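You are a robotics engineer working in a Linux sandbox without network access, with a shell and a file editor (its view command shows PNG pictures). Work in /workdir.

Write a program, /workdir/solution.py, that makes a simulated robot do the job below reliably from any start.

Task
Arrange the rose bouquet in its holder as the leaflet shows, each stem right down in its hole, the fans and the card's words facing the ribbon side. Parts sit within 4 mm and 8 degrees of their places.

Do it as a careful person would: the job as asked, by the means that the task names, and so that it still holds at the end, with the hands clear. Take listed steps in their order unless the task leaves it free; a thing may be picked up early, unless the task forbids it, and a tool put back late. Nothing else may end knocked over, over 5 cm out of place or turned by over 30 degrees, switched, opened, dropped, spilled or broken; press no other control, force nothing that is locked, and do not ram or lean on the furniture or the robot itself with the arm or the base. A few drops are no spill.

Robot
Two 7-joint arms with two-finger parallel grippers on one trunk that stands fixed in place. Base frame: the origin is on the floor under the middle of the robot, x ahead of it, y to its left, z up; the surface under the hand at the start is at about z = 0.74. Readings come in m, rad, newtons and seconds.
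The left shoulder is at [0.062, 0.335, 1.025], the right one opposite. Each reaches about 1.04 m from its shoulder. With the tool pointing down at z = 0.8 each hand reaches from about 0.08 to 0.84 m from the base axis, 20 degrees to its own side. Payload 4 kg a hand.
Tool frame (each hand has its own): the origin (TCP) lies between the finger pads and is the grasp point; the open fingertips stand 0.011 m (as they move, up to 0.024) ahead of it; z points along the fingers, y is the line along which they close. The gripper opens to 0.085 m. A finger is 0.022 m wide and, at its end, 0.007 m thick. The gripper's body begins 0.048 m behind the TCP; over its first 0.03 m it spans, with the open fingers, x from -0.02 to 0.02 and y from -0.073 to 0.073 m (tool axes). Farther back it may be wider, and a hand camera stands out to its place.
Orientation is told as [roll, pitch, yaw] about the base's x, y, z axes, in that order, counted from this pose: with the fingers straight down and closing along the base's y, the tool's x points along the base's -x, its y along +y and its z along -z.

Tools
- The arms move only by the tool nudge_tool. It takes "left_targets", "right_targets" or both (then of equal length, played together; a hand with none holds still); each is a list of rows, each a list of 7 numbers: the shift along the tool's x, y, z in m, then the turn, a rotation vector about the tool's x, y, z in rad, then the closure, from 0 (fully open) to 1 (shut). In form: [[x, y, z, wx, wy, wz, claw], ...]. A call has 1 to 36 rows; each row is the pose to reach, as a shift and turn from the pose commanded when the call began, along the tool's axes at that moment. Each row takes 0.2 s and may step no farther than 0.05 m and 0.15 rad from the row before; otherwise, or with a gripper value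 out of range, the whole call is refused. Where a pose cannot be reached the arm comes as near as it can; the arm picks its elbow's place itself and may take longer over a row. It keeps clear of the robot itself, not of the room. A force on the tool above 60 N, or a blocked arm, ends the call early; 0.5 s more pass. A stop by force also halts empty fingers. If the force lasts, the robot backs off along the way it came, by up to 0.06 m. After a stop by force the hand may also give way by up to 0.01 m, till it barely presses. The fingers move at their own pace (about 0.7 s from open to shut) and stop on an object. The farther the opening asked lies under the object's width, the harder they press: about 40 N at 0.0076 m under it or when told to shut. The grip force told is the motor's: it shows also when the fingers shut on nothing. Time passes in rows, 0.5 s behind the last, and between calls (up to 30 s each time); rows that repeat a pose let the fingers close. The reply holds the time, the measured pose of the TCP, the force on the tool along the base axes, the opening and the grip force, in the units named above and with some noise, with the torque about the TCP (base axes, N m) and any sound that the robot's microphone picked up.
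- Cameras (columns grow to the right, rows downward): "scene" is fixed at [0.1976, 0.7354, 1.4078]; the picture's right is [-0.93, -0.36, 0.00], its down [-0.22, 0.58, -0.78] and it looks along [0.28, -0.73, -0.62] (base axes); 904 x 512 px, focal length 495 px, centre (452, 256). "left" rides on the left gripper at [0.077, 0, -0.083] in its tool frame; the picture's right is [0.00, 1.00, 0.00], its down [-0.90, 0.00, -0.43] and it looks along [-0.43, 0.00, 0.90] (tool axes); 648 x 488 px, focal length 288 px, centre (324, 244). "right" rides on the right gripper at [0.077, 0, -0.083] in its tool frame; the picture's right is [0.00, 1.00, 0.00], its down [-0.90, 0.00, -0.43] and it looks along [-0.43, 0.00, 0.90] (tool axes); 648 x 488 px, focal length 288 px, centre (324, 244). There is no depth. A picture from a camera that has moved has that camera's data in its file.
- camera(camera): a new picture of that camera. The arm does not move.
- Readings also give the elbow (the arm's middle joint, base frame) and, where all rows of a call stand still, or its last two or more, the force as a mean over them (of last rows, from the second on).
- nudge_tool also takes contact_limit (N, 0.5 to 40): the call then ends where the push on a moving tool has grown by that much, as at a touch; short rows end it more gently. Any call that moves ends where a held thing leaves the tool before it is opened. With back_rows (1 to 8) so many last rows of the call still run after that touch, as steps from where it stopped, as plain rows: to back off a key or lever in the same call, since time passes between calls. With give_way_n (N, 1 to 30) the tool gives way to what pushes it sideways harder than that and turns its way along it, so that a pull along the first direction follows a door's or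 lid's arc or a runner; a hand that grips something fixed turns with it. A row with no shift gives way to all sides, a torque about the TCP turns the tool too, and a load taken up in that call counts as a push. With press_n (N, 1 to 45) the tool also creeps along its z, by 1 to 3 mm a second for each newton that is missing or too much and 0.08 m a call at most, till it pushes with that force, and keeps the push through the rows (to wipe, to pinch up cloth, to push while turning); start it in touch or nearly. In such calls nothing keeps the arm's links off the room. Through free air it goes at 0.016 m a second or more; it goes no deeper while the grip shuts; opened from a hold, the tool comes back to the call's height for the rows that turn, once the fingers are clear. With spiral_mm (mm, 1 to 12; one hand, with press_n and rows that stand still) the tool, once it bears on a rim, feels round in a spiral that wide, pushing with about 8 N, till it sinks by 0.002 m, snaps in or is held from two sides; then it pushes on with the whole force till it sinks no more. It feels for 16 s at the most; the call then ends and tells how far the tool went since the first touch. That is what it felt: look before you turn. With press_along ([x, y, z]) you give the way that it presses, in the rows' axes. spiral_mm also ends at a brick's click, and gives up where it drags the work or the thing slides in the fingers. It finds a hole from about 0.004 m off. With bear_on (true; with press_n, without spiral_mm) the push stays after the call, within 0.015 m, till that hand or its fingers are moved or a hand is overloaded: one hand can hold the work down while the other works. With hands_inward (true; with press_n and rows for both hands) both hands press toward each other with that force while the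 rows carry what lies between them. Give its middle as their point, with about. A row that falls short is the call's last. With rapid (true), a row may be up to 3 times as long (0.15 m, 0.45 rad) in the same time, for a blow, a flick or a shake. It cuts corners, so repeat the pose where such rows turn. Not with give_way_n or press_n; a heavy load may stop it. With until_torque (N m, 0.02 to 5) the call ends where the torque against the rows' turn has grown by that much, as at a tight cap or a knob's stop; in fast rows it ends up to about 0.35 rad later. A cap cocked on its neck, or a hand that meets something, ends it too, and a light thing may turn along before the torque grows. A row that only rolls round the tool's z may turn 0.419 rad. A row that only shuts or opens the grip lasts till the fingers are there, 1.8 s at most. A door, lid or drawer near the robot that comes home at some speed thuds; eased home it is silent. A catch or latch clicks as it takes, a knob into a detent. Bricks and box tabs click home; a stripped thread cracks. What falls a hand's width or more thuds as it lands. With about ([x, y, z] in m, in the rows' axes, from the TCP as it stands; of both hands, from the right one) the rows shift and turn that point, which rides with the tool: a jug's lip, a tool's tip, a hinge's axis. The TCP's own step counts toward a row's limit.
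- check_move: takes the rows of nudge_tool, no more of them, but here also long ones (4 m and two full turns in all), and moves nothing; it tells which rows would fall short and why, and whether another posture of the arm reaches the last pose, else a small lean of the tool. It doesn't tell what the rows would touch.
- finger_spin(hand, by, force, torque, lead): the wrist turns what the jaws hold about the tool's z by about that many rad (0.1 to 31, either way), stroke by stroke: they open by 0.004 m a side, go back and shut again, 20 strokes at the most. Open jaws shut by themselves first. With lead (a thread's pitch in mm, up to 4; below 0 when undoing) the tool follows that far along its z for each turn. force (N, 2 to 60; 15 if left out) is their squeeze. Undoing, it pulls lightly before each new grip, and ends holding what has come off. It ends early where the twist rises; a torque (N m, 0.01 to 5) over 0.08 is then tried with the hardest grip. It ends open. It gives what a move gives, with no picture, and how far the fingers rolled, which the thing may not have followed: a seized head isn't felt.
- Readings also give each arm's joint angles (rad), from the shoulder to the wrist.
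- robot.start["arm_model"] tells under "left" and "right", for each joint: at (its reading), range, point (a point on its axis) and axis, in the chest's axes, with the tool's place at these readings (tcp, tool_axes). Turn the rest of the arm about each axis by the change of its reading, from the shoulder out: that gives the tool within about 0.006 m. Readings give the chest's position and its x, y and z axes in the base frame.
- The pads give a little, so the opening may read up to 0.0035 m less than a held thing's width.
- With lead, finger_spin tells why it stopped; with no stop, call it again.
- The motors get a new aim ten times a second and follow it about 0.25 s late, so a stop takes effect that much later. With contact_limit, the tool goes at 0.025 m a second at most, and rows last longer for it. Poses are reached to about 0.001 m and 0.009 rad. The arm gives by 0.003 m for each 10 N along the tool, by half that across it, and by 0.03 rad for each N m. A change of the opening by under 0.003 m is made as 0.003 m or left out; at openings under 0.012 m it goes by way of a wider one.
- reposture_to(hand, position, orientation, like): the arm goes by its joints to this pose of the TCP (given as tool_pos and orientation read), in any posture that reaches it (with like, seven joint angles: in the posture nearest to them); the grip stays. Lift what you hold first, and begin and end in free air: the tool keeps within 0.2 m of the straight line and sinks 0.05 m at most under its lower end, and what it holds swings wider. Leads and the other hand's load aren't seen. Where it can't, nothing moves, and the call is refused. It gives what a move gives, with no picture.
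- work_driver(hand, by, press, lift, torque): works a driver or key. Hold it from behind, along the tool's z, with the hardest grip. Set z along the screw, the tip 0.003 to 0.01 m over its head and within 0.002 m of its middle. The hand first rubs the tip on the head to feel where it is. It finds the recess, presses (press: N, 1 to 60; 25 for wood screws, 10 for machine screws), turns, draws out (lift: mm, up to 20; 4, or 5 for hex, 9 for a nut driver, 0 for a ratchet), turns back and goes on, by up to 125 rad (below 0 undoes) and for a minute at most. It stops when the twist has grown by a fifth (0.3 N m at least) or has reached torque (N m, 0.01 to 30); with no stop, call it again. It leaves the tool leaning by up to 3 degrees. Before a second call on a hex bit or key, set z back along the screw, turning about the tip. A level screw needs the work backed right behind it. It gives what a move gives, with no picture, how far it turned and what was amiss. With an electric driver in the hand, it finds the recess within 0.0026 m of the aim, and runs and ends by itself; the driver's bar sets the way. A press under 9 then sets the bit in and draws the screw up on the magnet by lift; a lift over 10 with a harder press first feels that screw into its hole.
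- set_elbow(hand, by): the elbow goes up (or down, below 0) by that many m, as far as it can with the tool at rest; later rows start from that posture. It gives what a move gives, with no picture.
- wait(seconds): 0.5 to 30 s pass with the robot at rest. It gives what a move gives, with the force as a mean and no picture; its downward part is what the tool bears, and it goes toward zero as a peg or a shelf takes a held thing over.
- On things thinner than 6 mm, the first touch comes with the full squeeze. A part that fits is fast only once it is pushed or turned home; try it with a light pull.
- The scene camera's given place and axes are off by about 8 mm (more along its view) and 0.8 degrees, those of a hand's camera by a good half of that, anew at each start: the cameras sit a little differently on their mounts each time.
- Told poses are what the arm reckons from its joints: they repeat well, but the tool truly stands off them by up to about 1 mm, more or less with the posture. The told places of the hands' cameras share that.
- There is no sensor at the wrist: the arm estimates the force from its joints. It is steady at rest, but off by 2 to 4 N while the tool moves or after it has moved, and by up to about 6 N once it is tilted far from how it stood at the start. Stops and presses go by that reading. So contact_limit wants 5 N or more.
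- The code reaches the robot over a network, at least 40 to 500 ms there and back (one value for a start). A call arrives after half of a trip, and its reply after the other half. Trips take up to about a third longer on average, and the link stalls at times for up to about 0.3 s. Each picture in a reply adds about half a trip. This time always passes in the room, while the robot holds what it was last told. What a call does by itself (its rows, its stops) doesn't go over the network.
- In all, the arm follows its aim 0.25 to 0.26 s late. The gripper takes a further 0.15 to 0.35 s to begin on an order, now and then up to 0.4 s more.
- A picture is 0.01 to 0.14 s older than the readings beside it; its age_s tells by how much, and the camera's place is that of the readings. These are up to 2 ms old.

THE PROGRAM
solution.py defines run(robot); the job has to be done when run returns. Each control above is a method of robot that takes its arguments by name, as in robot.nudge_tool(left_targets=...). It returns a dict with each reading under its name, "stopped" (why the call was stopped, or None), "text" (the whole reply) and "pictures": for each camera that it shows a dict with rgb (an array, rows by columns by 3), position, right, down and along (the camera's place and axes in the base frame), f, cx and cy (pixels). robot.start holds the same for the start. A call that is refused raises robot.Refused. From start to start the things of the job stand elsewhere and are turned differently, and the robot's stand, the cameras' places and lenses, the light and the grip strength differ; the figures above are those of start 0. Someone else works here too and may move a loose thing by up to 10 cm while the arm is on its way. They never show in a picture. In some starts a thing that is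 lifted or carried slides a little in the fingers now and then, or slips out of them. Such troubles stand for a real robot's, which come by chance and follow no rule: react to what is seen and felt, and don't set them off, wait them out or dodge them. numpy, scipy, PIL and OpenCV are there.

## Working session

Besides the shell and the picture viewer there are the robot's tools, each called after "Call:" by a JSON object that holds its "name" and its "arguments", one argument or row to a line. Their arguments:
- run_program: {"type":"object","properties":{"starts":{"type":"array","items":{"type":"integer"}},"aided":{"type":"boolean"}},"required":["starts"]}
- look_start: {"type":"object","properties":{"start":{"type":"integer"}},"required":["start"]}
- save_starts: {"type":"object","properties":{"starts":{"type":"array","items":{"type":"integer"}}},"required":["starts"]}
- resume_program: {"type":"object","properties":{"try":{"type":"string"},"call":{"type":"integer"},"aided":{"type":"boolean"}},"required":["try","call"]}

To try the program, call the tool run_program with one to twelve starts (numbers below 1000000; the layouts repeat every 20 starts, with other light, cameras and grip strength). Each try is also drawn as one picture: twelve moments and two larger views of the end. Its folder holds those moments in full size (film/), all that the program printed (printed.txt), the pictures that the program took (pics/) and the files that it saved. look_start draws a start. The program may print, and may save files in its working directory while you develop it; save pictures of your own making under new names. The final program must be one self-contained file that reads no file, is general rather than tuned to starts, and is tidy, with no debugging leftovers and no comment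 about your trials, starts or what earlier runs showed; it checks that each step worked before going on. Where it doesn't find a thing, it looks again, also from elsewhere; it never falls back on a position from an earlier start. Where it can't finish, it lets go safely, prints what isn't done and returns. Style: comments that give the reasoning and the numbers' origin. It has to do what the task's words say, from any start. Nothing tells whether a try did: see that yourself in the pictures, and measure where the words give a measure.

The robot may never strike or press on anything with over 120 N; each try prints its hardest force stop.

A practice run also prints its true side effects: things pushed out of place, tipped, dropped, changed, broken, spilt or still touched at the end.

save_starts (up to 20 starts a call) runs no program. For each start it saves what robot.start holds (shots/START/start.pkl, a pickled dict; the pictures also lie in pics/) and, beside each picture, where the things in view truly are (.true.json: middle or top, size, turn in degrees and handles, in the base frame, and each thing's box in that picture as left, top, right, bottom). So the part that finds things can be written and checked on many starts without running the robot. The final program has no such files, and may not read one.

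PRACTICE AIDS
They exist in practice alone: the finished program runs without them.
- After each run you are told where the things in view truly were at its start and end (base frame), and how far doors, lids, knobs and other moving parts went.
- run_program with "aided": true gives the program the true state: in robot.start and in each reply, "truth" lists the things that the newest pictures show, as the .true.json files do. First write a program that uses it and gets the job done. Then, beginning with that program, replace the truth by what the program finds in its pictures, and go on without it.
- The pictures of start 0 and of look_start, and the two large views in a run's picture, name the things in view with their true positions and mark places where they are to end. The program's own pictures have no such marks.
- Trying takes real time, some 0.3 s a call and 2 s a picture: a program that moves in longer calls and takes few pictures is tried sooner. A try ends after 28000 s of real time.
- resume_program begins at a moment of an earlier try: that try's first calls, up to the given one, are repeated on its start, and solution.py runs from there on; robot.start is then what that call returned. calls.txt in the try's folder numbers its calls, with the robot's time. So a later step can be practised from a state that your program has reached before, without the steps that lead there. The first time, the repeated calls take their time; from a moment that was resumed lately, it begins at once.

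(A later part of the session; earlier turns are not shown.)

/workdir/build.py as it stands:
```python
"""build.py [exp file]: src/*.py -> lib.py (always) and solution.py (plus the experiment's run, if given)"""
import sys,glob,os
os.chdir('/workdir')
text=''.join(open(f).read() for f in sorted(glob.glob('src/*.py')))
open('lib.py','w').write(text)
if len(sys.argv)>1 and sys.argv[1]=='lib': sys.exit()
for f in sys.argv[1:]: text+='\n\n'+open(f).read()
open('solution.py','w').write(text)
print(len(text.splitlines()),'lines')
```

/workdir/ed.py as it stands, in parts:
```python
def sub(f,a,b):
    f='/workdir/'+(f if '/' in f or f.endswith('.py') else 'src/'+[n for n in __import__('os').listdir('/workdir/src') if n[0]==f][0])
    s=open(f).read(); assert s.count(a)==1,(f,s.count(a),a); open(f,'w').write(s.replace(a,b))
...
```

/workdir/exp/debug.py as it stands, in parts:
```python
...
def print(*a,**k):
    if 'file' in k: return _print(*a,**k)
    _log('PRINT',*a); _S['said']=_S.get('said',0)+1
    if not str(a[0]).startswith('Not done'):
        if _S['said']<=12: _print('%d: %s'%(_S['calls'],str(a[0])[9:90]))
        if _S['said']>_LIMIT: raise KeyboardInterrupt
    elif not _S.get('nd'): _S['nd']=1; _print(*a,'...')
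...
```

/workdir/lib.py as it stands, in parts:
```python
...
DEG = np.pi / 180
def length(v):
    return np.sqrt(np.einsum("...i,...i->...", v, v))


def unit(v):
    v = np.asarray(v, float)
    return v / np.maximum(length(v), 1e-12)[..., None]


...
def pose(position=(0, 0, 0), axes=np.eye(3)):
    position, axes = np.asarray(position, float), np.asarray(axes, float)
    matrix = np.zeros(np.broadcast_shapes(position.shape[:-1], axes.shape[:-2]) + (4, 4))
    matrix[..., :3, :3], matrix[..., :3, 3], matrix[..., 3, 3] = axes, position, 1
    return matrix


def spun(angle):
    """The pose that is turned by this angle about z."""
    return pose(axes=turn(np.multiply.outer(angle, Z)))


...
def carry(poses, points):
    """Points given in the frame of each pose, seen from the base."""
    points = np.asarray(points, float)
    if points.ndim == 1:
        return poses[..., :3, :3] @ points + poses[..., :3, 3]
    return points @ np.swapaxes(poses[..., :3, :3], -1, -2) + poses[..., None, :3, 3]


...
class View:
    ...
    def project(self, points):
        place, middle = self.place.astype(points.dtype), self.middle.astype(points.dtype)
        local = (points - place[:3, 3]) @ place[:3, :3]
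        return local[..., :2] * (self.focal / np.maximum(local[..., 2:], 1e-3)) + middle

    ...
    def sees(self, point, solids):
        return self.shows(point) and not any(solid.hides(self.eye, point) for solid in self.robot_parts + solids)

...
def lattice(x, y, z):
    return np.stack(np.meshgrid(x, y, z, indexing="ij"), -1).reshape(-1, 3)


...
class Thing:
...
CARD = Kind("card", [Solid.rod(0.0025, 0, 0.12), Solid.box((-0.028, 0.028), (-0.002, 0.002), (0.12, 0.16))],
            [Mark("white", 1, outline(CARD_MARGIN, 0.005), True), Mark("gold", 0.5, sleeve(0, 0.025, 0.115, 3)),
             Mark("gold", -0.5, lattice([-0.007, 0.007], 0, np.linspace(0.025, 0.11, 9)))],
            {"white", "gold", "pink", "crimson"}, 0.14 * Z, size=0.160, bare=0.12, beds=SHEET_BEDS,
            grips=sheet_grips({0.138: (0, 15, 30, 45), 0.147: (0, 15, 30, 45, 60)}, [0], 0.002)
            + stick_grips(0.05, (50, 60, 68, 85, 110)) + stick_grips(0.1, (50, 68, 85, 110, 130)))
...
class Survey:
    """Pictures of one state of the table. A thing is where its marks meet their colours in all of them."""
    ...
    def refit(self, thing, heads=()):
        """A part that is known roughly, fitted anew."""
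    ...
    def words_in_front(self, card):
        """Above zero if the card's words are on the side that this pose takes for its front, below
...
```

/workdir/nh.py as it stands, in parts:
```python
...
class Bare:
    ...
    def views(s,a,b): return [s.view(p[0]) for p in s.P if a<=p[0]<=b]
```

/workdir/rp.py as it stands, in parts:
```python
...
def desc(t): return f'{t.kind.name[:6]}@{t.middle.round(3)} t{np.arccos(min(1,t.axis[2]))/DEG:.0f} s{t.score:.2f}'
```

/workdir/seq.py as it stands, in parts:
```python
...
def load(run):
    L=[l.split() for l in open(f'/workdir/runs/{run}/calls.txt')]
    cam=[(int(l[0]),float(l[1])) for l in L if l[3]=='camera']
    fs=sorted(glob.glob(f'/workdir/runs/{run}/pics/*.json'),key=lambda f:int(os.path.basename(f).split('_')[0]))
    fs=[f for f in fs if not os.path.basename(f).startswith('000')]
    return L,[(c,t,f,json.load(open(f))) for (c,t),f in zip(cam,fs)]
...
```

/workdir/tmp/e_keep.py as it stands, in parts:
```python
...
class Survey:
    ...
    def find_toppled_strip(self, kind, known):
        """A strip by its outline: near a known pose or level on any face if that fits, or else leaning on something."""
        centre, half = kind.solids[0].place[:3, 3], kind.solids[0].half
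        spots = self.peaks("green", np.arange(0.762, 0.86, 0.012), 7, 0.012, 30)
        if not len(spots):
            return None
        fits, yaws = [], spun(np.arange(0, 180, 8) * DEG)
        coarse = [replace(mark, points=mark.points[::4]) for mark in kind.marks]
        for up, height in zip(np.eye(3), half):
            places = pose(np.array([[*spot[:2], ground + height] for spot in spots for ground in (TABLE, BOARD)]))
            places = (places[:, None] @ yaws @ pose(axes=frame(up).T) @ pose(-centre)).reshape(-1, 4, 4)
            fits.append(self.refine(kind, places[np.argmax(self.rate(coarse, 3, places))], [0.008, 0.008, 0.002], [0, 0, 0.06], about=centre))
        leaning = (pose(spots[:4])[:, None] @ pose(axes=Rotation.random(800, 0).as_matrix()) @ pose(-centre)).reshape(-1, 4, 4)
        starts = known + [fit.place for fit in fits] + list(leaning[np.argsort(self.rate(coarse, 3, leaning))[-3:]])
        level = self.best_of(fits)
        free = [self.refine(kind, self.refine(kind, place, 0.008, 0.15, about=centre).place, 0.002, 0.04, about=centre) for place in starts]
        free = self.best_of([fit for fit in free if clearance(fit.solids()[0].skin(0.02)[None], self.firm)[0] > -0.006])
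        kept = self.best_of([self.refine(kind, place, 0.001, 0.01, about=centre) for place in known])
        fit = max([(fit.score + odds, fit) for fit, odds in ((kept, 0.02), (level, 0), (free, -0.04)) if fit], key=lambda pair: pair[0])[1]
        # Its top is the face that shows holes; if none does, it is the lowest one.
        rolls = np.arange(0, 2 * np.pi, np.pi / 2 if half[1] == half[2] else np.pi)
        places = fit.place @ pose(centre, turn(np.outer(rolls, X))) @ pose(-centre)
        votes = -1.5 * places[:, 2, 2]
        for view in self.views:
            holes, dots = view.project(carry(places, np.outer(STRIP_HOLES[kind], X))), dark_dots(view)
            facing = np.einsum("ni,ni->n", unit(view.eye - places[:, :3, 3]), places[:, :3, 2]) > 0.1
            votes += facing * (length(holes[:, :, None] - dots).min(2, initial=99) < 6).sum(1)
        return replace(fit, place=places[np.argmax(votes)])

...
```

```bash
cd /workdir; cp tmp/e_keep.py src/e_survey.py; python3 - <<'EOF'
from ed import *
sub('e','''        fit = max([(fit.score + odds, fit) for fit, odds in ((kept, 0.02), (level, 0), (free, -0.04)) if fit], key=lambda pair: pair[0])[1]
''','''        odds = 0.1 / np.sqrt(len(self.views))       # a few pictures from above tell little of how it leans
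        fit = max([(fit.score + sign * odds, fit) for fit, sign in ((kept, 1), (level, 0), (free, -1)) if fit], key=lambda pair: pair[0])[1]
''')
EOF
diff -r src tmp/src_b036; time python3 tmp/t188.py 036_start188 2>&1 | tail -32
```

```text
diff -r src/e_survey.py tmp/src_b036/e_survey.py
401c401
<         starts = known + [fit.place for fit in fits] + list(leaning[np.argsort(self.rate(coarse, 3, leaning))[-3:]])
---
>         starts = [fit.place for fit in fits] + list(leaning[np.argsort(self.rate(coarse, 3, leaning))[-3:]])
406,407c406
<         odds = 0.1 / np.sqrt(len(self.views))       # a few pictures from above tell little of how it leans
<         fit = max([(fit.score + sign * odds, fit) for fit, sign in ((kept, 1), (level, 0), (free, -1)) if fit], key=lambda pair: pair[0])[1]
---
>         fit = max([(fit.score + odds, fit) for fit, odds in ((kept, 0.05), (level, 0), (free, -0.05)) if fit], key=lambda pair: pair[0])[1]
diff -r src/f_scene.py tmp/src_b036/f_scene.py
42,45d41
<     def firm_solids(self):
<         """The furniture and the strips: what the other parts may lie on."""
<         return self.solids(*[part for part in self.parts() if part.kind not in STRIPS or not part.certain])
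< 
81c77
<         survey = Survey(views, firm=self.firm_solids())
---
>         survey = Survey(views, firm=self.solids(*[part for part in self.parts() if part.kind not in STRIPS]))
213d208
<             survey.firm = self.firm_solids()      # a strip that is sought anew is not in its own way
diff -r src/j_job.py tmp/src_b036/j_job.py
89c89
<         seen, plan, stuck = {}, None, False
---
>         seen, plan = {}, None
95c95
<             doubted = next((part for part in parts if (stuck or not part.certain) and part not in seen), None)
---
>             doubted = next((part for part in parts if not part.certain and part not in seen), None)
104,105d103
<             if not plan and (stuck or not parts):
<                 raise Surprise(f"no part for the {slots[0].name} " + ("can be gripped" if parts else "is to be seen"))
107,108c105
<                 stuck = True       # from close by, a part may prove to lie better than it seemed
<                 continue
---
>                 raise Surprise(f"no part for the {slots[0].name} " + ("can be gripped" if parts else "is to be seen"))
036_start188 238 20 medi [0.47  0.079 0.782] pitch 6 t85 s0.82  5s
036_start188 340 20 medi [0.472 0.08  0.781] pitch 4 t96 s0.84  5s
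036_start188 406 20 medi [0.471 0.08  0.78 ] pitch 5 t85 s0.79  5s
036_start188 475 20 medi [0.471 0.079 0.782] pitch 7 t93 s0.85  5s
036_start188 537 20 medi [0.47  0.078 0.798] pitch 15 t101 s0.91  5s
036_start188 605 20 medi [0.47  0.079 0.797] pitch 15 t99 s0.89  5s
036_start188 673 20 medi [0.47  0.078 0.798] pitch 16 t97 s0.91  5s
036_start188 741 20 medi [0.47  0.078 0.798] pitch 15 t100 s0.91  5s
036_start188 812 20 medi [0.471 0.078 0.799] pitch 15 t100 s0.89  5s
036_start188 883 20 medi [0.47  0.078 0.798] pitch 15 t101 s0.92  5s
036_start188 898 4 medi [0.47  0.079 0.795] pitch 16 t94 s0.91  1s
real	0m56.:00s
user	0m59.215s
sys	0m1.765s
```

```bash
cd /workdir; python3 build.py; cp -r src tmp/src_b037; python3 -m pyflakes solution.py 2>/dev/null | head; grep -n "print(" solution.py
```

```text
2636 lines
2606:        print(f"Setback: {fault}")
2621:            print(f"Not done: the {slot.name}")
```

Call:
{"name": "run_program", "arguments": {
  "starts": [200,201,202,203,204,205],
  "aided": false
}}

```text
start 200: the program ran to its end; ended at 2513 s after 1422 calls; force stops 0; side effects: none; picture: runs/037_start200/film.png
truly, at the start (base frame, m): bouquet holder middle [0.446, 0.008, 0.775], turned 178.0 degrees; low foam strip middle [0.357, 0.318, 0.77], turned 93.0 degrees; medium foam strip middle [0.433, 0.273, 0.78], turned -92.0 degrees; tall foam strip middle [0.507, 0.271, 0.79], turned -92.0 degrees; short rose middle [0.348, -0.201, 0.802], turned -90.0 degrees; short rose middle [0.35, -0.28, 0.802], turned -90.0 degrees; short rose middle [0.35, -0.358, 0.802], turned -90.0 degrees; short rose middle [0.491, -0.09, 0.794], turned -10.0 degrees; short rose middle [0.427, -0.28, 0.802], turned -90.0 degrees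; short rose middle [0.438, -0.402, 0.763], turned 116.0 degrees; short rose middle [0.509, -0.15, 0.756], turned -45.0 degrees; short rose middle [0.503, -0.279, 0.802], turned -90.0 degrees; short rose middle [0.545, -0.335, 0.786], turned 94.0 degrees; eucalyptus sprig middle [0.589, -0.175, 0.766], turned 55.0 degrees; eucalyptus sprig middle [0.582, -0.276, 0.827], turned -92.0 degrees; card pick middle [0.576, -0.36, 0.828], turned -90.0 degrees
truly, at the end (base frame, m): bouquet holder middle [0.447, 0.008, 0.775], turned 178.0 degrees; low foam strip middle [0.45, 0.066, 0.768], turned 178.0 degrees; medium foam strip middle [0.448, 0.015, 0.778], turned -2.0 degrees; tall foam strip middle [0.447, -0.034, 0.788], turned -2.0 degrees; short rose middle [0.397, 0.069, 0.808], turned -79.0 degrees; short rose middle [0.503, 0.065, 0.808], turned -59.0 degrees; short rose middle [0.451, 0.067, 0.808], turned -48.0 degrees; short rose middle [0.423, 0.016, 0.828], turned 170.0 degrees; short rose middle [0.475, 0.016, 0.828], turned -31.0 degrees; short rose middle [0.525, 0.011, 0.828], turned -103.0 degrees; short rose middle [0.402, -0.034, 0.848], turned -92.0 degrees; short rose middle [0.369, 0.017, 0.828], turned -58.0 degrees; short rose middle [0.491, -0.034, 0.848], turned 66.0 degrees; eucalyptus sprig middle [0.534, -0.039, 0.873], turned -165.0 degrees; eucalyptus sprig middle [0.359, -0.029, 0.873], turned -66.0 degrees; card pick middle [0.445, -0.032, 0.874], turned 178.0 degrees

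start 201: the program ran to its end; ended at 2573 s after 1466 calls; force stops 0; side effects: none; picture: runs/037_start201/film.png
truly, at the start (base frame, m): bouquet holder middle [0.532, -0.079, 0.775], turned -110.0 degrees; low foam strip middle [0.388, 0.252, 0.77], turned -104.0 degrees; medium foam strip middle [0.459, 0.234, 0.78], turned -104.0 degrees; tall foam strip middle [0.531, 0.216, 0.79], turned -104.0 degrees; short rose middle [0.361, -0.294, 0.757], turned -156.0 degrees; short rose middle [0.399, -0.41, 0.802], turned -87.0 degrees; short rose middle [0.421, -0.478, 0.787], turned 126.0 degrees; short rose middle [0.466, -0.289, 0.766], turned 67.0 degrees; short rose middle [0.508, -0.363, 0.785], turned 6.0 degrees; short rose middle [0.534, -0.468, 0.783], turned -52.0 degrees; short rose middle [0.576, -0.232, 0.758], turned -35.0 degrees; short rose middle [0.558, -0.4, 0.802], turned -85.0 degrees; short rose middle [0.561, -0.481, 0.802], turned -87.0 degrees; eucalyptus sprig middle [0.623, -0.255, 0.755], turned 92.0 degrees; eucalyptus sprig middle [0.692, -0.304, 0.755], turned -27.0 degrees; card pick middle [0.633, -0.477, 0.828], turned -87.0 degrees
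truly, at the end (base frame, m): bouquet holder middle [0.532, -0.078, 0.775], turned -110.0 degrees; low foam strip middle [0.477, -0.06, 0.768], turned 70.0 degrees; medium foam strip middle [0.526, -0.075, 0.778], turned 70.0 degrees; tall foam strip middle [0.57, -0.094, 0.788], turned 69.0 degrees; short rose middle [0.496, -0.012, 0.808], turned -134.0 degrees; short rose middle [0.461, -0.108, 0.808], turned -45.0 degrees; short rose middle [0.516, -0.097, 0.828], turned 15.0 degrees; short rose middle [0.536, -0.049, 0.828], turned -148.0 degrees; short rose middle [0.475, -0.06, 0.808], turned 41.0 degrees; short rose middle [0.552, -0.137, 0.848], turned 34.0 degrees; short rose middle [0.587, -0.052, 0.848], turned -71.0 degrees; short rose middle [0.554, -0.003, 0.828], turned -43.0 degrees; short rose middle [0.5, -0.147, 0.828], turned -81.0 degrees; eucalyptus sprig middle [0.6, -0.007, 0.873], turned 10.0 degrees; eucalyptus sprig middle [0.537, -0.175, 0.873], turned -92.0 degrees; card pick middle [0.569, -0.091, 0.874], turned -110.0 degrees

start 202: the program ran to its end; ended at 2402 s after 1471 calls; force stops 0; side effects: none; picture: runs/037_start202/film.png
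truly, at the start (base frame, m): bouquet holder middle [0.459, -0.029, 0.775], turned 116.0 degrees; low foam strip middle [0.351, 0.248, 0.77], turned -87.0 degrees; medium foam strip middle [0.425, 0.252, 0.78], turned -87.0 degrees; tall foam strip middle [0.499, 0.256, 0.79], turned -87.0 degrees; short rose middle [0.318, -0.223, 0.768], turned -177.0 degrees; short rose middle [0.35, -0.33, 0.802], turned -90.0 degrees; short rose middle [0.35, -0.408, 0.802], turned -90.0 degrees; short rose middle [0.425, -0.206, 0.756], turned -132.0 degrees; short rose middle [0.423, -0.33, 0.802], turned -90.0 degrees; short rose middle [0.423, -0.408, 0.802], turned -90.0 degrees; short rose middle [0.492, -0.163, 0.756], turned -83.0 degrees; short rose middle [0.503, -0.331, 0.802], turned -90.0 degrees; short rose middle [0.531, -0.507, 0.755], turned -82.0 degrees; eucalyptus sprig middle [0.625, -0.207, 0.755], turned -173.0 degrees; eucalyptus sprig middle [0.596, -0.289, 0.779], turned -58.0 degrees; card pick middle [0.576, -0.408, 0.828], turned -90.0 degrees
truly, at the end (base frame, m): bouquet holder middle [0.459, -0.029, 0.775], turned 116.0 degrees; low foam strip middle [0.509, -0.005, 0.768], turned -64.0 degrees; medium foam strip middle [0.467, -0.025, 0.778], turned -64.0 degrees; tall foam strip middle [0.423, -0.048, 0.788], turned -65.0 degrees; short rose middle [0.486, 0.043, 0.808], turned 4.0 degrees; short rose middle [0.531, -0.053, 0.808], turned -69.0 degrees; short rose middle [0.478, -0.047, 0.828], turned -99.0 degrees; short rose middle [0.457, -0.002, 0.828], turned -100.0 degrees; short rose middle [0.508, -0.004, 0.808], turned -8.0 degrees; short rose middle [0.5, -0.097, 0.828], turned -57.0 degrees; short rose middle [0.442, -0.091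, 0.848], turned 82.0 degrees; short rose middle [0.432, 0.044, 0.828], turned -51.0 degrees; short rose middle [0.401, -0.006, 0.848], turned -124.0 degrees; eucalyptus sprig middle [0.385, 0.036, 0.873], turned -45.0 degrees; eucalyptus sprig middle [0.463, -0.126, 0.873], turned 79.0 degrees; card pick middle [0.42, -0.048, 0.874], turned 116.0 degrees
Setback: the card in hole 3 of the back row is not to be seen in its place

start 203: the program ran to its end; ended at 2701 s after 1555 calls; force stops 0; side effects: none; picture: runs/037_start203/film.png
truly, at the start (base frame, m): bouquet holder middle [0.544, -0.001, 0.775], turned -175.0 degrees; low foam strip middle [0.446, 0.253, 0.77], turned -87.0 degrees; medium foam strip middle [0.52, 0.257, 0.78], turned -87.0 degrees; tall foam strip middle [0.594, 0.26, 0.79], turned -87.0 degrees; short rose middle [0.412, -0.189, 0.756], turned -45.0 degrees; short rose middle [0.45, -0.28, 0.802], turned -90.0 degrees; short rose middle [0.53, -0.481, 0.755], turned -31.0 degrees; short rose middle [0.489, -0.21, 0.768], turned 159.0 degrees; short rose middle [0.527, -0.28, 0.802], turned -90.0 degrees; short rose middle [0.527, -0.358, 0.802], turned -90.0 degrees; short rose middle [0.62, -0.173, 0.763], turned 97.0 degrees; short rose middle [0.604, -0.281, 0.802], turned -90.0 degrees; short rose middle [0.643, -0.398, 0.763], turned -180.0 degrees; eucalyptus sprig middle [0.726, -0.133, 0.755], turned 8.0 degrees; eucalyptus sprig middle [0.731, -0.356, 0.755], turned 19.0 degrees; card pick middle [0.676, -0.359, 0.828], turned -90.0 degrees
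truly, at the end (base frame, m): bouquet holder middle [0.544, -0.001, 0.775], turned -175.0 degrees; low foam strip middle [0.54, 0.056, 0.768], turned 5.0 degrees; medium foam strip middle [0.545, 0.008, 0.778], turned 5.0 degrees; tall foam strip middle [0.55, -0.042, 0.788], turned 5.0 degrees; short rose middle [0.489, 0.052, 0.808], turned 131.0 degrees; short rose middle [0.593, 0.063, 0.808], turned -76.0 degrees; short rose middle [0.569, 0.012, 0.828], turned -161.0 degrees; short rose middle [0.518, 0.007, 0.828], turned 100.0 degrees; short rose middle [0.541, 0.058, 0.808], turned -66.0 degrees; short rose middle [0.624, 0.017, 0.828], turned 46.0 degrees; short rose middle [0.505, -0.045, 0.848], turned 44.0 degrees; short rose middle [0.466, 0.002, 0.828], turned -62.0 degrees; short rose middle [0.594, -0.039, 0.848], turned -144.0 degrees; eucalyptus sprig middle [0.457, -0.049, 0.873], turned -78.0 degrees; eucalyptus sprig middle [0.636, -0.032, 0.873], turned 129.0 degrees; card pick middle [0.551, -0.044, 0.874], turned -174.0 degrees
Setback: the pink rose in hole 3 of the front row did not go down
Setback: the stem of the eucalyptus sprig is not to be seen in the hand

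start 204: the program ran to its end; ended at 2473 s after 1340 calls; force stops 0; side effects: none; picture: runs/037_start204/film.png
truly, at the start (base frame, m): bouquet holder middle [0.388, -0.081, 0.775], turned -163.0 degrees; low foam strip middle [0.307, 0.232, 0.77], turned -95.0 degrees; medium foam strip middle [0.381, 0.226, 0.78], turned -95.0 degrees; tall foam strip middle [0.455, 0.219, 0.79], turned -95.0 degrees; short rose middle [0.254, -0.284, 0.755], turned -20.0 degrees; short rose middle [0.3, -0.38, 0.802], turned -90.0 degrees; short rose middle [0.282, -0.508, 0.755], turned 126.0 degrees; short rose middle [0.378, -0.267, 0.768], turned 123.0 degrees; short rose middle [0.377, -0.38, 0.802], turned -90.0 degrees; short rose middle [0.377, -0.458, 0.802], turned -90.0 degrees; short rose middle [0.49, -0.325, 0.763], turned 170.0 degrees; short rose middle [0.453, -0.379, 0.802], turned -90.0 degrees; short rose middle [0.472, -0.513, 0.755], turned 81.0 degrees; eucalyptus sprig middle [0.586, -0.5, 0.755], turned -22.0 degrees; eucalyptus sprig middle [0.532, -0.378, 0.827], turned -90.0 degrees; card pick middle [0.526, -0.46, 0.828], turned -90.0 degrees
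truly, at the end (base frame, m): bouquet holder middle [0.388, -0.081, 0.775], turned -163.0 degrees; low foam strip middle [0.371, -0.028, 0.768], turned 17.0 degrees; medium foam strip middle [0.385, -0.074, 0.778], turned 17.0 degrees; tall foam strip middle [0.399, -0.122, 0.788], turned 17.0 degrees; short rose middle [0.323, -0.043, 0.808], turned -60.0 degrees; short rose middle [0.423, -0.013, 0.808], turned -40.0 degrees; short rose middle [0.361, -0.082, 0.828], turned -30.0 degrees; short rose middle [0.411, -0.065, 0.828], turned -93.0 degrees; short rose middle [0.373, -0.028, 0.808], turned -38.0 degrees; short rose middle [0.461, -0.052, 0.828], turned -86.0 degrees; short rose middle [0.356, -0.136, 0.848], turned -85.0 degrees; short rose middle [0.312, -0.097, 0.828], turned -37.0 degrees; short rose middle [0.442, -0.11, 0.848], turned -135.0 degrees; eucalyptus sprig middle [0.31, -0.146, 0.873], turned 145.0 degrees; eucalyptus sprig middle [0.486, -0.094, 0.873], turned -55.0 degrees; card pick middle [0.4, -0.12, 0.874], turned -163.0 degrees

start 205: the program ran to its end; ended at 3002 s after 1566 calls; force stops 0; side effects: none; picture: runs/037_start205/film.png
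truly, at the start (base frame, m): bouquet holder middle [0.495, 0.103, 0.775], turned 7.0 degrees; low foam strip middle [0.32, 0.271, 0.77], turned 85.0 degrees; medium foam strip middle [0.427, 0.353, 0.78], turned -96.0 degrees; tall foam strip middle [0.528, 0.471, 0.789], turned 84.0 degrees; short rose middle [0.311, -0.096, 0.756], turned 98.0 degrees; short rose middle [0.344, -0.231, 0.802], turned -89.0 degrees; short rose middle [0.345, -0.309, 0.802], turned -89.0 degrees; short rose middle [0.419, -0.151, 0.802], turned -89.0 degrees; short rose middle [0.421, -0.23, 0.802], turned -89.0 degrees; short rose middle [0.454, -0.287, 0.764], turned 8.0 degrees; short rose middle [0.497, -0.15, 0.802], turned -89.0 degrees; short rose middle [0.498, -0.227, 0.802], turned -89.0 degrees; short rose middle [0.549, -0.408, 0.755], turned -8.0 degrees; eucalyptus sprig middle [0.558, -0.111, 0.766], turned 49.0 degrees; eucalyptus sprig middle [0.576, -0.226, 0.827], turned -89.0 degrees; card pick middle [0.571, -0.309, 0.828], turned -89.0 degrees
truly, at the end (base frame, m): bouquet holder middle [0.495, 0.103, 0.775], turned 7.0 degrees; low foam strip middle [0.503, 0.048, 0.768], turned -173.0 degrees; medium foam strip middle [0.497, 0.096, 0.778], turned -173.0 degrees; tall foam strip middle [0.489, 0.143, 0.788], turned 7.0 degrees; short rose middle [0.556, 0.055, 0.808], turned -80.0 degrees; short rose middle [0.453, 0.04, 0.808], turned -65.0 degrees; short rose middle [0.522, 0.097, 0.828], turned -62.0 degrees; short rose middle [0.503, 0.046, 0.808], turned -72.0 degrees; short rose middle [0.472, 0.094, 0.828], turned -70.0 degrees; short rose middle [0.445, 0.136, 0.848], turned 45.0 degrees; short rose middle [0.421, 0.086, 0.828], turned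 -38.0 degrees; short rose middle [0.576, 0.104, 0.828], turned -100.0 degrees; short rose middle [0.534, 0.147, 0.848], turned -137.0 degrees; eucalyptus sprig middle [0.577, 0.151, 0.873], turned 79.0 degrees; eucalyptus sprig middle [0.402, 0.13, 0.873], turned -57.0 degrees; card pick middle [0.49, 0.145, 0.874], turned 7.0 degrees
Setback: the eucalyptus sprig in hole 5 of the back row is not to be seen in its place
```

```bash
cd /workdir; cat ends.py; cat seq.py | head -30; python3 ends.py 037_start200 037_start201 037_start202 037_start203 037_start204 037_start205; cat runs/037_start20*/printed.txt
```

```text
"""ends.py RUN... : the last four pictures of each run -> tmp/a.png"""
import sys,glob,cv2,numpy as np
rows=[]
for run in sys.argv[1:]:
    fs=[f for f in glob.glob(f'/workdir/runs/{run}/pics/*.png')]; fs.sort(key=lambda f:int(f.split('/')[-1].split('_')[0]))
    ims=[cv2.resize(cv2.imread(f)[0:380,94:554],None,fx=0.85,fy=0.85,interpolation=cv2.INTER_AREA) for f in fs[-4:]]
    cv2.putText(ims[0],run,(3,14),0,0.5,(0,255,255)); rows.append(np.hstack(ims))
cv2.imwrite('/workdir/tmp/a.png',np.vstack(rows))
"""seq.py RUN [from to]: pictures of a run without hooks: call, time, side, where it looks"""
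import sys,glob,json,os,numpy as np
def load(run):
    L=[l.split() for l in open(f'/workdir/runs/{run}/calls.txt')]
    cam=[(int(l[0]),float(l[1])) for l in L if l[3]=='camera']
    fs=sorted(glob.glob(f'/workdir/runs/{run}/pics/*.json'),key=lambda f:int(os.path.basename(f).split('_')[0]))
    fs=[f for f in fs if not os.path.basename(f).startswith('000')]
    return L,[(c,t,f,json.load(open(f))) for (c,t),f in zip(cam,fs)]
if __name__=='__main__':
    L,P=load(sys.argv[1]); a,b=map(int,sys.argv[2:4]) if len(sys.argv)>2 else (0,9999)
    last=None
    for c,t,f,j in P:
        if not a<=c<=b: continue
        p=np.array(j['position']); d=np.array(j['along'])*np.cos(.25)+np.array(j['down'])*-np.sin(-.25)
        aim=p+d*(0.8-p[2])/min(d[2],-0.2)
        print(c,t,os.path.basename(f)[:-5],p.round(2),aim[:2].round(2))
Setback: the card in hole 3 of the back row is not to be seen in its place
Setback: the pink rose in hole 3 of the front row did not go down
Setback: the stem of the eucalyptus sprig is not to be seen in the hand
Setback: the eucalyptus sprig in hole 5 of the back row is not to be seen in its place
```

View /workdir/tmp/a.png

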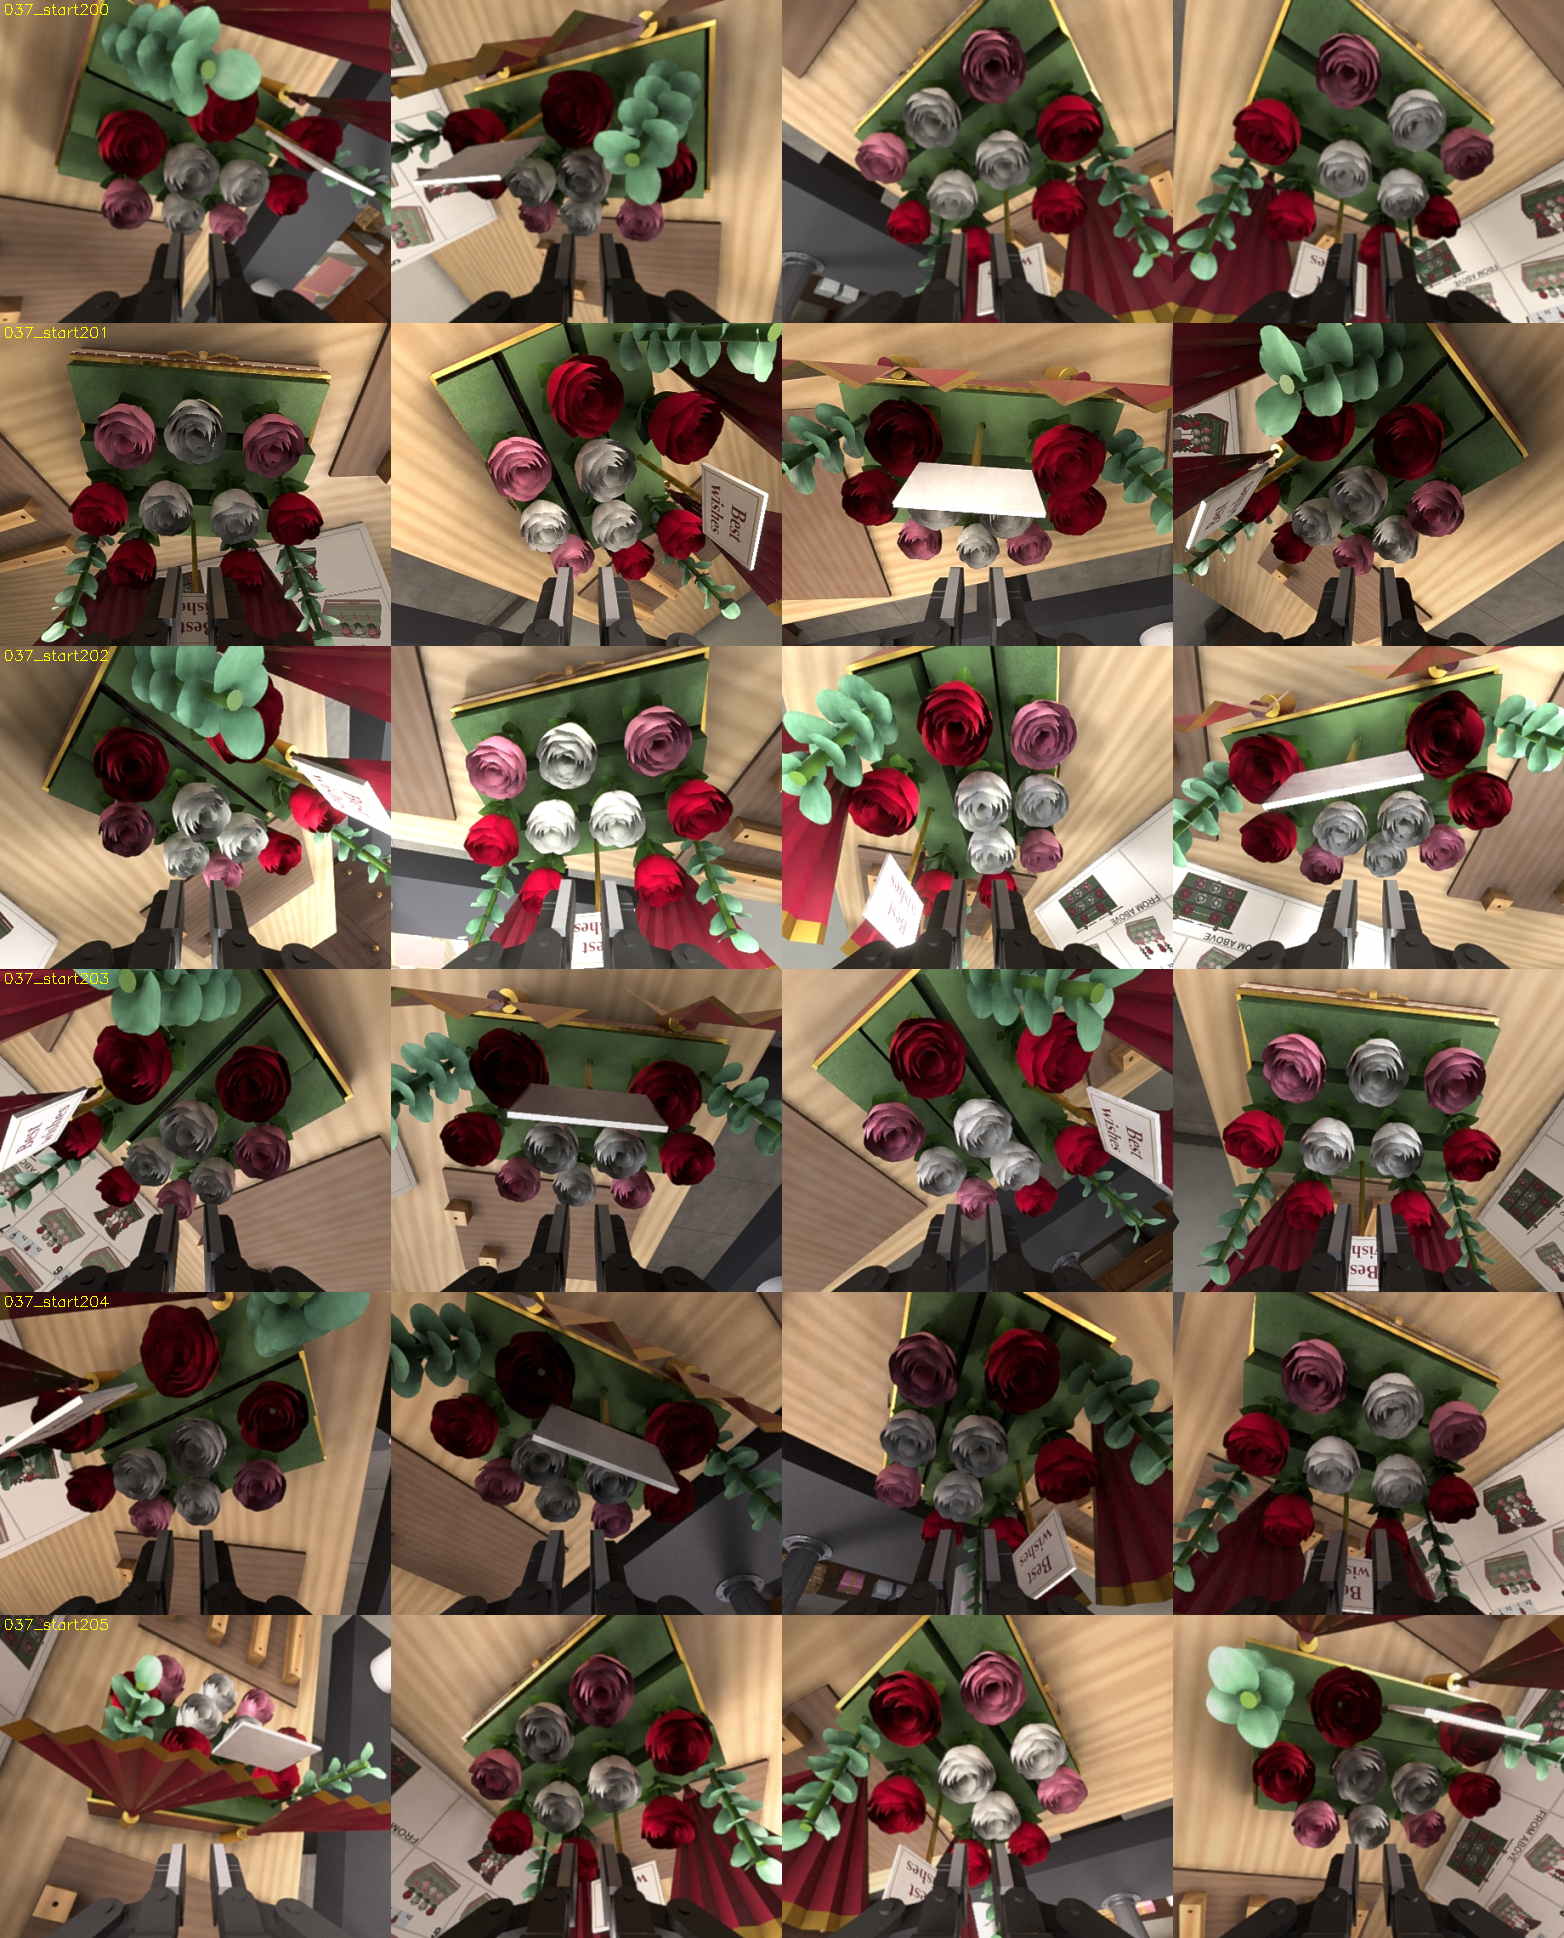

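```bash
cd /workdir; cat mo.py nh.py | head -60; for r in 202 205; do echo $r; python3 seq.py 037_start$r 1200 1600 | awk '{printf "%s(%s %s %s) ", $1,$3,$(NF-1),$NF}' | fold -w 220; echo; done
```

```text
"""mo.py RUN ncols scale calls... -> tmp/a.png (runs without hooks)"""
import sys,seq,cv2,numpy as np
L,P=seq.load(sys.argv[1]); n,s=int(sys.argv[2]),float(sys.argv[3]); by={p[0]:p[2][:-4]+'png' for p in P}
ims=[]
for c in map(int,sys.argv[4:]):
    im=cv2.resize(cv2.imread(by[c]),None,fx=s,fy=s,interpolation=cv2.INTER_AREA); cv2.putText(im,str(c),(3,14),0,0.5,(0,255,255)); ims.append(im)
ims+=[ims[0]*0]*(-len(ims)%n)
cv2.imwrite('/workdir/tmp/a.png',np.vstack([np.hstack(ims[i:i+n]) for i in range(0,len(ims),n)]))
"""nh.py: views of a run without hooks"""
from rp import *
import seq,pickle
class Bare:
    def __init__(s,name):
        s.k=int(name.split('start')[1]); s.L,s.P=seq.load(name); s.c=Cell(FakeRobot(s.k)); s.by={p[0]:p for p in s.P}
        for arm in (s.c.right,s.c.left):
            vs=[s.view(p[0]) for p in [p for p in s.P if arm.side in p[2]][:10]]
            calibrate(arm,vs); balance(arm,vs)
    def view(s,call):
        c,t,f,j=s.by[call]; arm=s.c.right if 'right' in f.split('/')[-1] else s.c.left
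        v=View(dict(j,rgb=cv2.imread(f[:-4]+'png')[...,::-1].copy()),arm,[]); v.call=call
        tool=v.told@inverse(pose(CAMERA_PLACE,frame([-0.43,0,0.90],[0,1,0])))
        v.robot_parts=[x.at(tool) for x in finger_solids(0.05)+HAND_SOLIDS[:1]]
        return v
    def views(s,a,b): return [s.view(p[0]) for p in s.P if a<=p[0]<=b]
202
1211(1277_left 0.21 -0.06]) 1214(1280_left [0.28 0.03]) 1217(1283_left 0.31 -0.11]) 1220(1286_left 0.78 -0.01]) 1223(1289_left 0.37 -0.04]) 1226(1292_left [0.51 0.53]) 1233(1299_left [0.61 0.12]) 1246(1313_right [0.89 0.
86]) 1248(1315_right [0.89 0.86]) 1250(1317_right [0.89 0.86]) 1252(1319_right [0.89 0.86]) 1259(1326_left 0. ]) 1270(1337_left [0.46 0.19]) 1273(1340_left 0.21 -0.07]) 1276(1343_left 0.31 -0.11]) 1279(1346_right 0.7 -0.
54]) 1282(1349_right 0.85 -0.45]) 1285(1352_right 0.69 -0.33]) 1288(1355_right 0.52 -0.67]) 1291(1358_right 0.24 -0.45]) 1294(1361_right 0.21 -0.31]) 1297(1364_right 0.19 -0.14]) 1300(1367_right 0.29 -0.23]) 1306(1373_ri
ght [0.46 0.11]) 1309(1376_right 0.81 -0.06]) 1315(1382_left [0.82 0.07]) 1318(1385_left [0.66 0.19]) 1321(1388_left 0.49 -0.15]) 1324(1392_left [0.18 0.22]) 1327(1395_left [0.19 0.05]) 1330(1398_left [0.19 0.36]) 1333(1
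401_left [0.25 0.29]) 1336(1404_left [0.43 0.62]) 1342(1410_left [0.79 0.47]) 1345(1413_left [0.74 0.26]) 1350(1418_left 0.42 -0.27]) 1358(1426_right 0.57 -0.29]) 1361(1429_right 0.37 -0.41]) 1367(1435_right 0.57 -0.52])
 1370(1438_left 0.01 -0.15]) 1373(1441_left [0.54 0.36]) 1379(1447_left 0.77 -0.13]) 1382(1450_left 0.6 -0.02]) 1385(1453_left 0.1 ]) 1388(1456_left [0.46 0.19]) 1391(1459_left [0.8 0.47]) 1394(1462_left [0.41 0.61]) 140
0(1468_left [0.38 0.03]) 1410(1478_left [0.57 0.18]) 1427(1496_right [0.66 0.71]) 1429(1498_right [0.66 0.71]) 1431(1500_right [0.66 0.71]) 1433(1502_right [0.66 0.71]) 1438(1507_left [0.26 0.21]) 1449(1518_right [0.55 0
.16]) 1454(1523_right 0.22 -0.09]) 1457(1526_right 0.53 -0.27]) 1466(1535_right [0.65 0.02]) 
205
1202(1269_left 0.37 -0.04]) 1205(1272_left [0.45 0.59]) 1208(1276_left [0.4 0.01]) 1211(1279_left [0.8 0.09]) 1216(1284_left [0.58 0.15]) 1229(1297_right [0.84 1.04]) 1231(1299_right [0.84 1.04]) 1233(1301_right [0.84 1.
04]) 1235(1303_right [0.84 1.04]) 1242(1310_left 0.34 -0.01]) 1255(1324_left [0.64 0.09]) 1258(1327_left [0.41 0.24]) 1261(1330_left 0.4 ]) 1267(1336_left [0.68 0.28]) 1272(1341_left [0.6 0.21]) 1289(1358_left 0.62 -0.03
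]) 1292(1361_left [0.39 0.01]) 1295(1364_left [0.52 0.32]) 1298(1367_left 0.5 ]) 1301(1370_left [0.68 0.57]) 1304(1374_left [0.56 0.39]) 1307(1377_left [0.71 0.24]) 1314(1384_left 0.4 ]) 1330(1400_right [0.23 0.94]) 1332
(1402_right [0.23 0.94]) 1334(1404_right [0.23 0.94]) 1336(1406_right [0.23 0.94]) 1343(1413_left 0.03 -0.55]) 1353(1423_right [0.5 0.3]) 1359(1429_right [0.34 0.04]) 1362(1432_right 0.4 -0.07]) 1365(1435_right 0.38 -0.0
1]) 1368(1438_right 0.41 -0.63]) 1374(1444_right 0.82 -0.47]) 1386(1457_right 0.57 -0.22]) 1399(1470_left 0.62 -0.52]) 1401(1472_left 0.62 -0.52]) 1403(1474_left 0.62 -0.52]) 1405(1476_left 0.62 -0.52]) 1411(1482_right [
0.36 0.13]) 1424(1495_left 0.56 -0.06]) 1427(1498_left [0.34 0.22]) 1433(1504_left [0.69 0.27]) 1436(1507_left [0.78 0.58]) 1439(1510_left [0.37 0.67]) 1445(1516_left [0.43 0.08]) 1452(1524_left [0.59 0.53]) 1466(1538_ri
ght [0.88 1.11]) 1468(1540_right [0.88 1.11]) 1470(1542_right [0.88 1.11]) 1472(1544_right [0.88 1.11]) 1477(1549_left [0.29 0.15]) 1488(1560_left 0.41 -0.02]) 1493(1565_left [0.44 0.34]) 1496(1568_left [0.41 0.25]) 1499
(1571_left 0.69 -0.24]) 1502(1574_left [0.44 0.13]) 1505(1577_left 0.17 -0.01]) 1512(1584_left 0.35 -0.03]) 1523(1595_right [0.69 1.09]) 1525(1597_right [0.69 1.09]) 1527(1599_right [0.69 1.09]) 1529(1601_right [0.69 1.0
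9]) 1538(1611_left 0.2 ]) 1549(1622_left [0.47 0.24]) 1552(1625_left [0.62 0.32]) 1555(1628_left [0.27 0.22]) 1561(1634_left 0.55 -0.06]) 
```

```bash
cd /workdir; python3 mo.py 037_start202 3 0.6 1270 1273 1276 ; cp tmp/a.png tmp/b.png; python3 seq.py 037_start205 1000 1200 | awk '{printf "%s(%s) ", $1,$3}' | fold -w 220; python3 - <<'EOF'
import sys; sys.path.insert(0,'/workdir')
import seq
for run in ('037_start202','037_start205','037_start203'):
    L,P=seq.load(run)
    # long runs of pictures with only travel in between = surveys
    out=[];cur=[]
    for p in P:
        if cur and p[0]-cur[-1][0]>9: 
            if len(cur)>=12: out.append((cur[0][0],cur[-1][0],len(cur)))
            cur=[]
        cur.append(p)
    print('\n',run,out)
EOF
```

```text
1000(1064_right) 1006(1070_right) 1011(1075_right) 1017(1081_right) 1020(1084_right) 1025(1090_right) 1036(1101_right) 1047(1112_left) 1050(1115_left) 1053(1118_left) 1056(1121_left) 1061(1126_left) 1064(1129_left) 1074(
1139_left) 1092(1158_right) 1094(1160_right) 1096(1162_right) 1098(1164_right) 1103(1169_left) 1116(1182_right) 1119(1185_right) 1122(1188_right) 1125(1191_right) 1128(1194_right) 1131(1197_right) 1134(1200_right) 1137(1
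204_right) 1140(1207_right) 1143(1210_right) 1146(1213_right) 1149(1216_right) 1152(1219_right) 1158(1225_left) 1161(1228_left) 1164(1231_left) 1167(1234_left) 1170(1237_left) 1173(1240_left) 1179(1246_left) 1182(1249_le
ft) 1185(1252_left) 1188(1255_left) 1193(1260_left) 1199(1266_left) 
 037_start202 [(10, 120, 31), (1270, 1400, 36)]

 037_start205 [(10, 116, 31), (1116, 1216, 30)]

 037_start203 [(10, 117, 31)]
```

View /workdir/tmp/b.png

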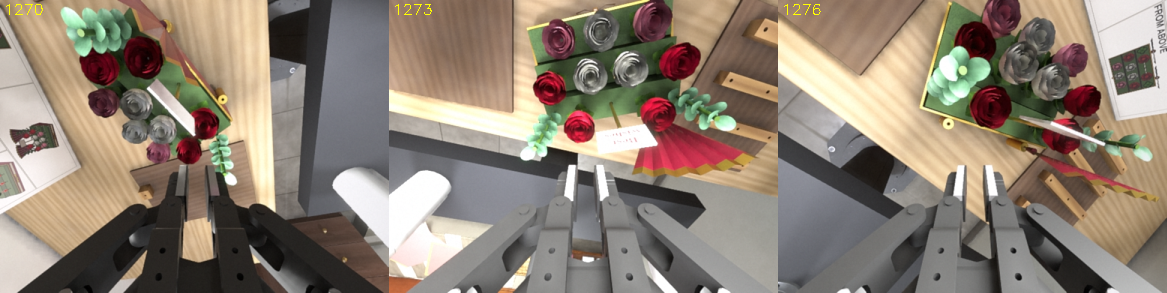

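```bash
cd /workdir; cat > tmp/cw.py <<'EOF'
import sys; sys.path.insert(0,'/workdir')
from nh import *
def show_card(name,centre,yaw,a,b):
    r=Bare(name); V=r.views(a,b)
    place=pose(np.array(centre)-0.08*Z)@spun(yaw*DEG)
    sv=Survey([v for v in V if v.sees(np.array(centre)+0.06*Z,[])]); t=sv.refit(Thing(CARD,place,standing=True)); place=t.place; print(name,desc(t), 'vote',sv.words_in_front(place))
    points=carry(place, lattice(np.linspace(-0.018, 0.018, 24), 0, np.linspace(0.129, 0.151, 14)))
    for v in sv.views:
        facing=unit(points.mean(0)-v.eye)@place[:3,1]
        if abs(facing)>0.25:
            g=cv2.remap(v.rgb[...,1],v.project(points[None].astype(np.float32)),None,cv2.INTER_LINEAR)
            print('  ',v.call,'facing %.2f dist %.2f mean %.0f max %.0f sat %.2f ratio %.3f'%(facing,length(points.mean(0)-v.eye),g.mean(),g.max(),(g>250).mean(),g.std()/(g.mean()+1)))
show_card('037_start202',[0.42,-0.048,0.874],116,1262,1470)
show_card('037_start202',[0.576,-0.408,0.828],-90,0,90)
EOF
python3 tmp/cw.py; python3 mo.py 037_start205 3 0.7 1103 1116 1119 1122 1125 1128
```

```text
037_start202 card@[ 0.421 -0.049  0.934] t0 s0.78 vote -0.0523466210290292
   1270 facing -0.30 dist 0.17 mean 216 max 255 sat 0.07 ratio 0.111
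   1273 facing 0.48 dist 0.19 mean 249 max 255 sat 0.77 ratio 0.052
   1282 facing -0.65 dist 0.27 mean 92 max 149 sat 0.00 ratio 0.526
   1291 facing 0.35 dist 0.34 mean 252 max 255 sat 0.82 ratio 0.029
   1309 facing -0.59 dist 0.42 mean 109 max 210 sat 0.00 ratio 0.465
   1321 facing 0.40 dist 0.56 mean 51 max 55 sat 0.00 ratio 0.025
   1370 facing 0.46 dist 0.26 mean 245 max 255 sat 0.53 ratio 0.057
   1373 facing -0.30 dist 0.26 mean 199 max 255 sat 0.09 ratio 0.142
   1385 facing 0.54 dist 0.14 mean 225 max 255 sat 0.64 ratio 0.293
   1388 facing -0.29 dist 0.17 mean 222 max 255 sat 0.08 ratio 0.097
   1454 facing 0.90 dist 0.19 mean 170 max 255 sat 0.32 ratio 0.449
   1466 facing -0.30 dist 0.10 mean 218 max 255 sat 0.22 ratio 0.106
037_start202 card@[ 0.575 -0.41   0.888] t1 s0.94 vote 0.10004097827750305
   10 facing 0.75 dist 0.40 mean 203 max 244 sat 0.00 ratio 0.181
   21 facing 0.50 dist 0.45 mean 169 max 204 sat 0.00 ratio 0.165
   33 facing -0.25 dist 0.25 mean 177 max 181 sat 0.00 ratio 0.011
   41 facing 0.48 dist 0.31 mean 217 max 251 sat 0.00 ratio 0.187
   47 facing 0.52 dist 0.30 mean 194 max 223 sat 0.00 ratio 0.190
```

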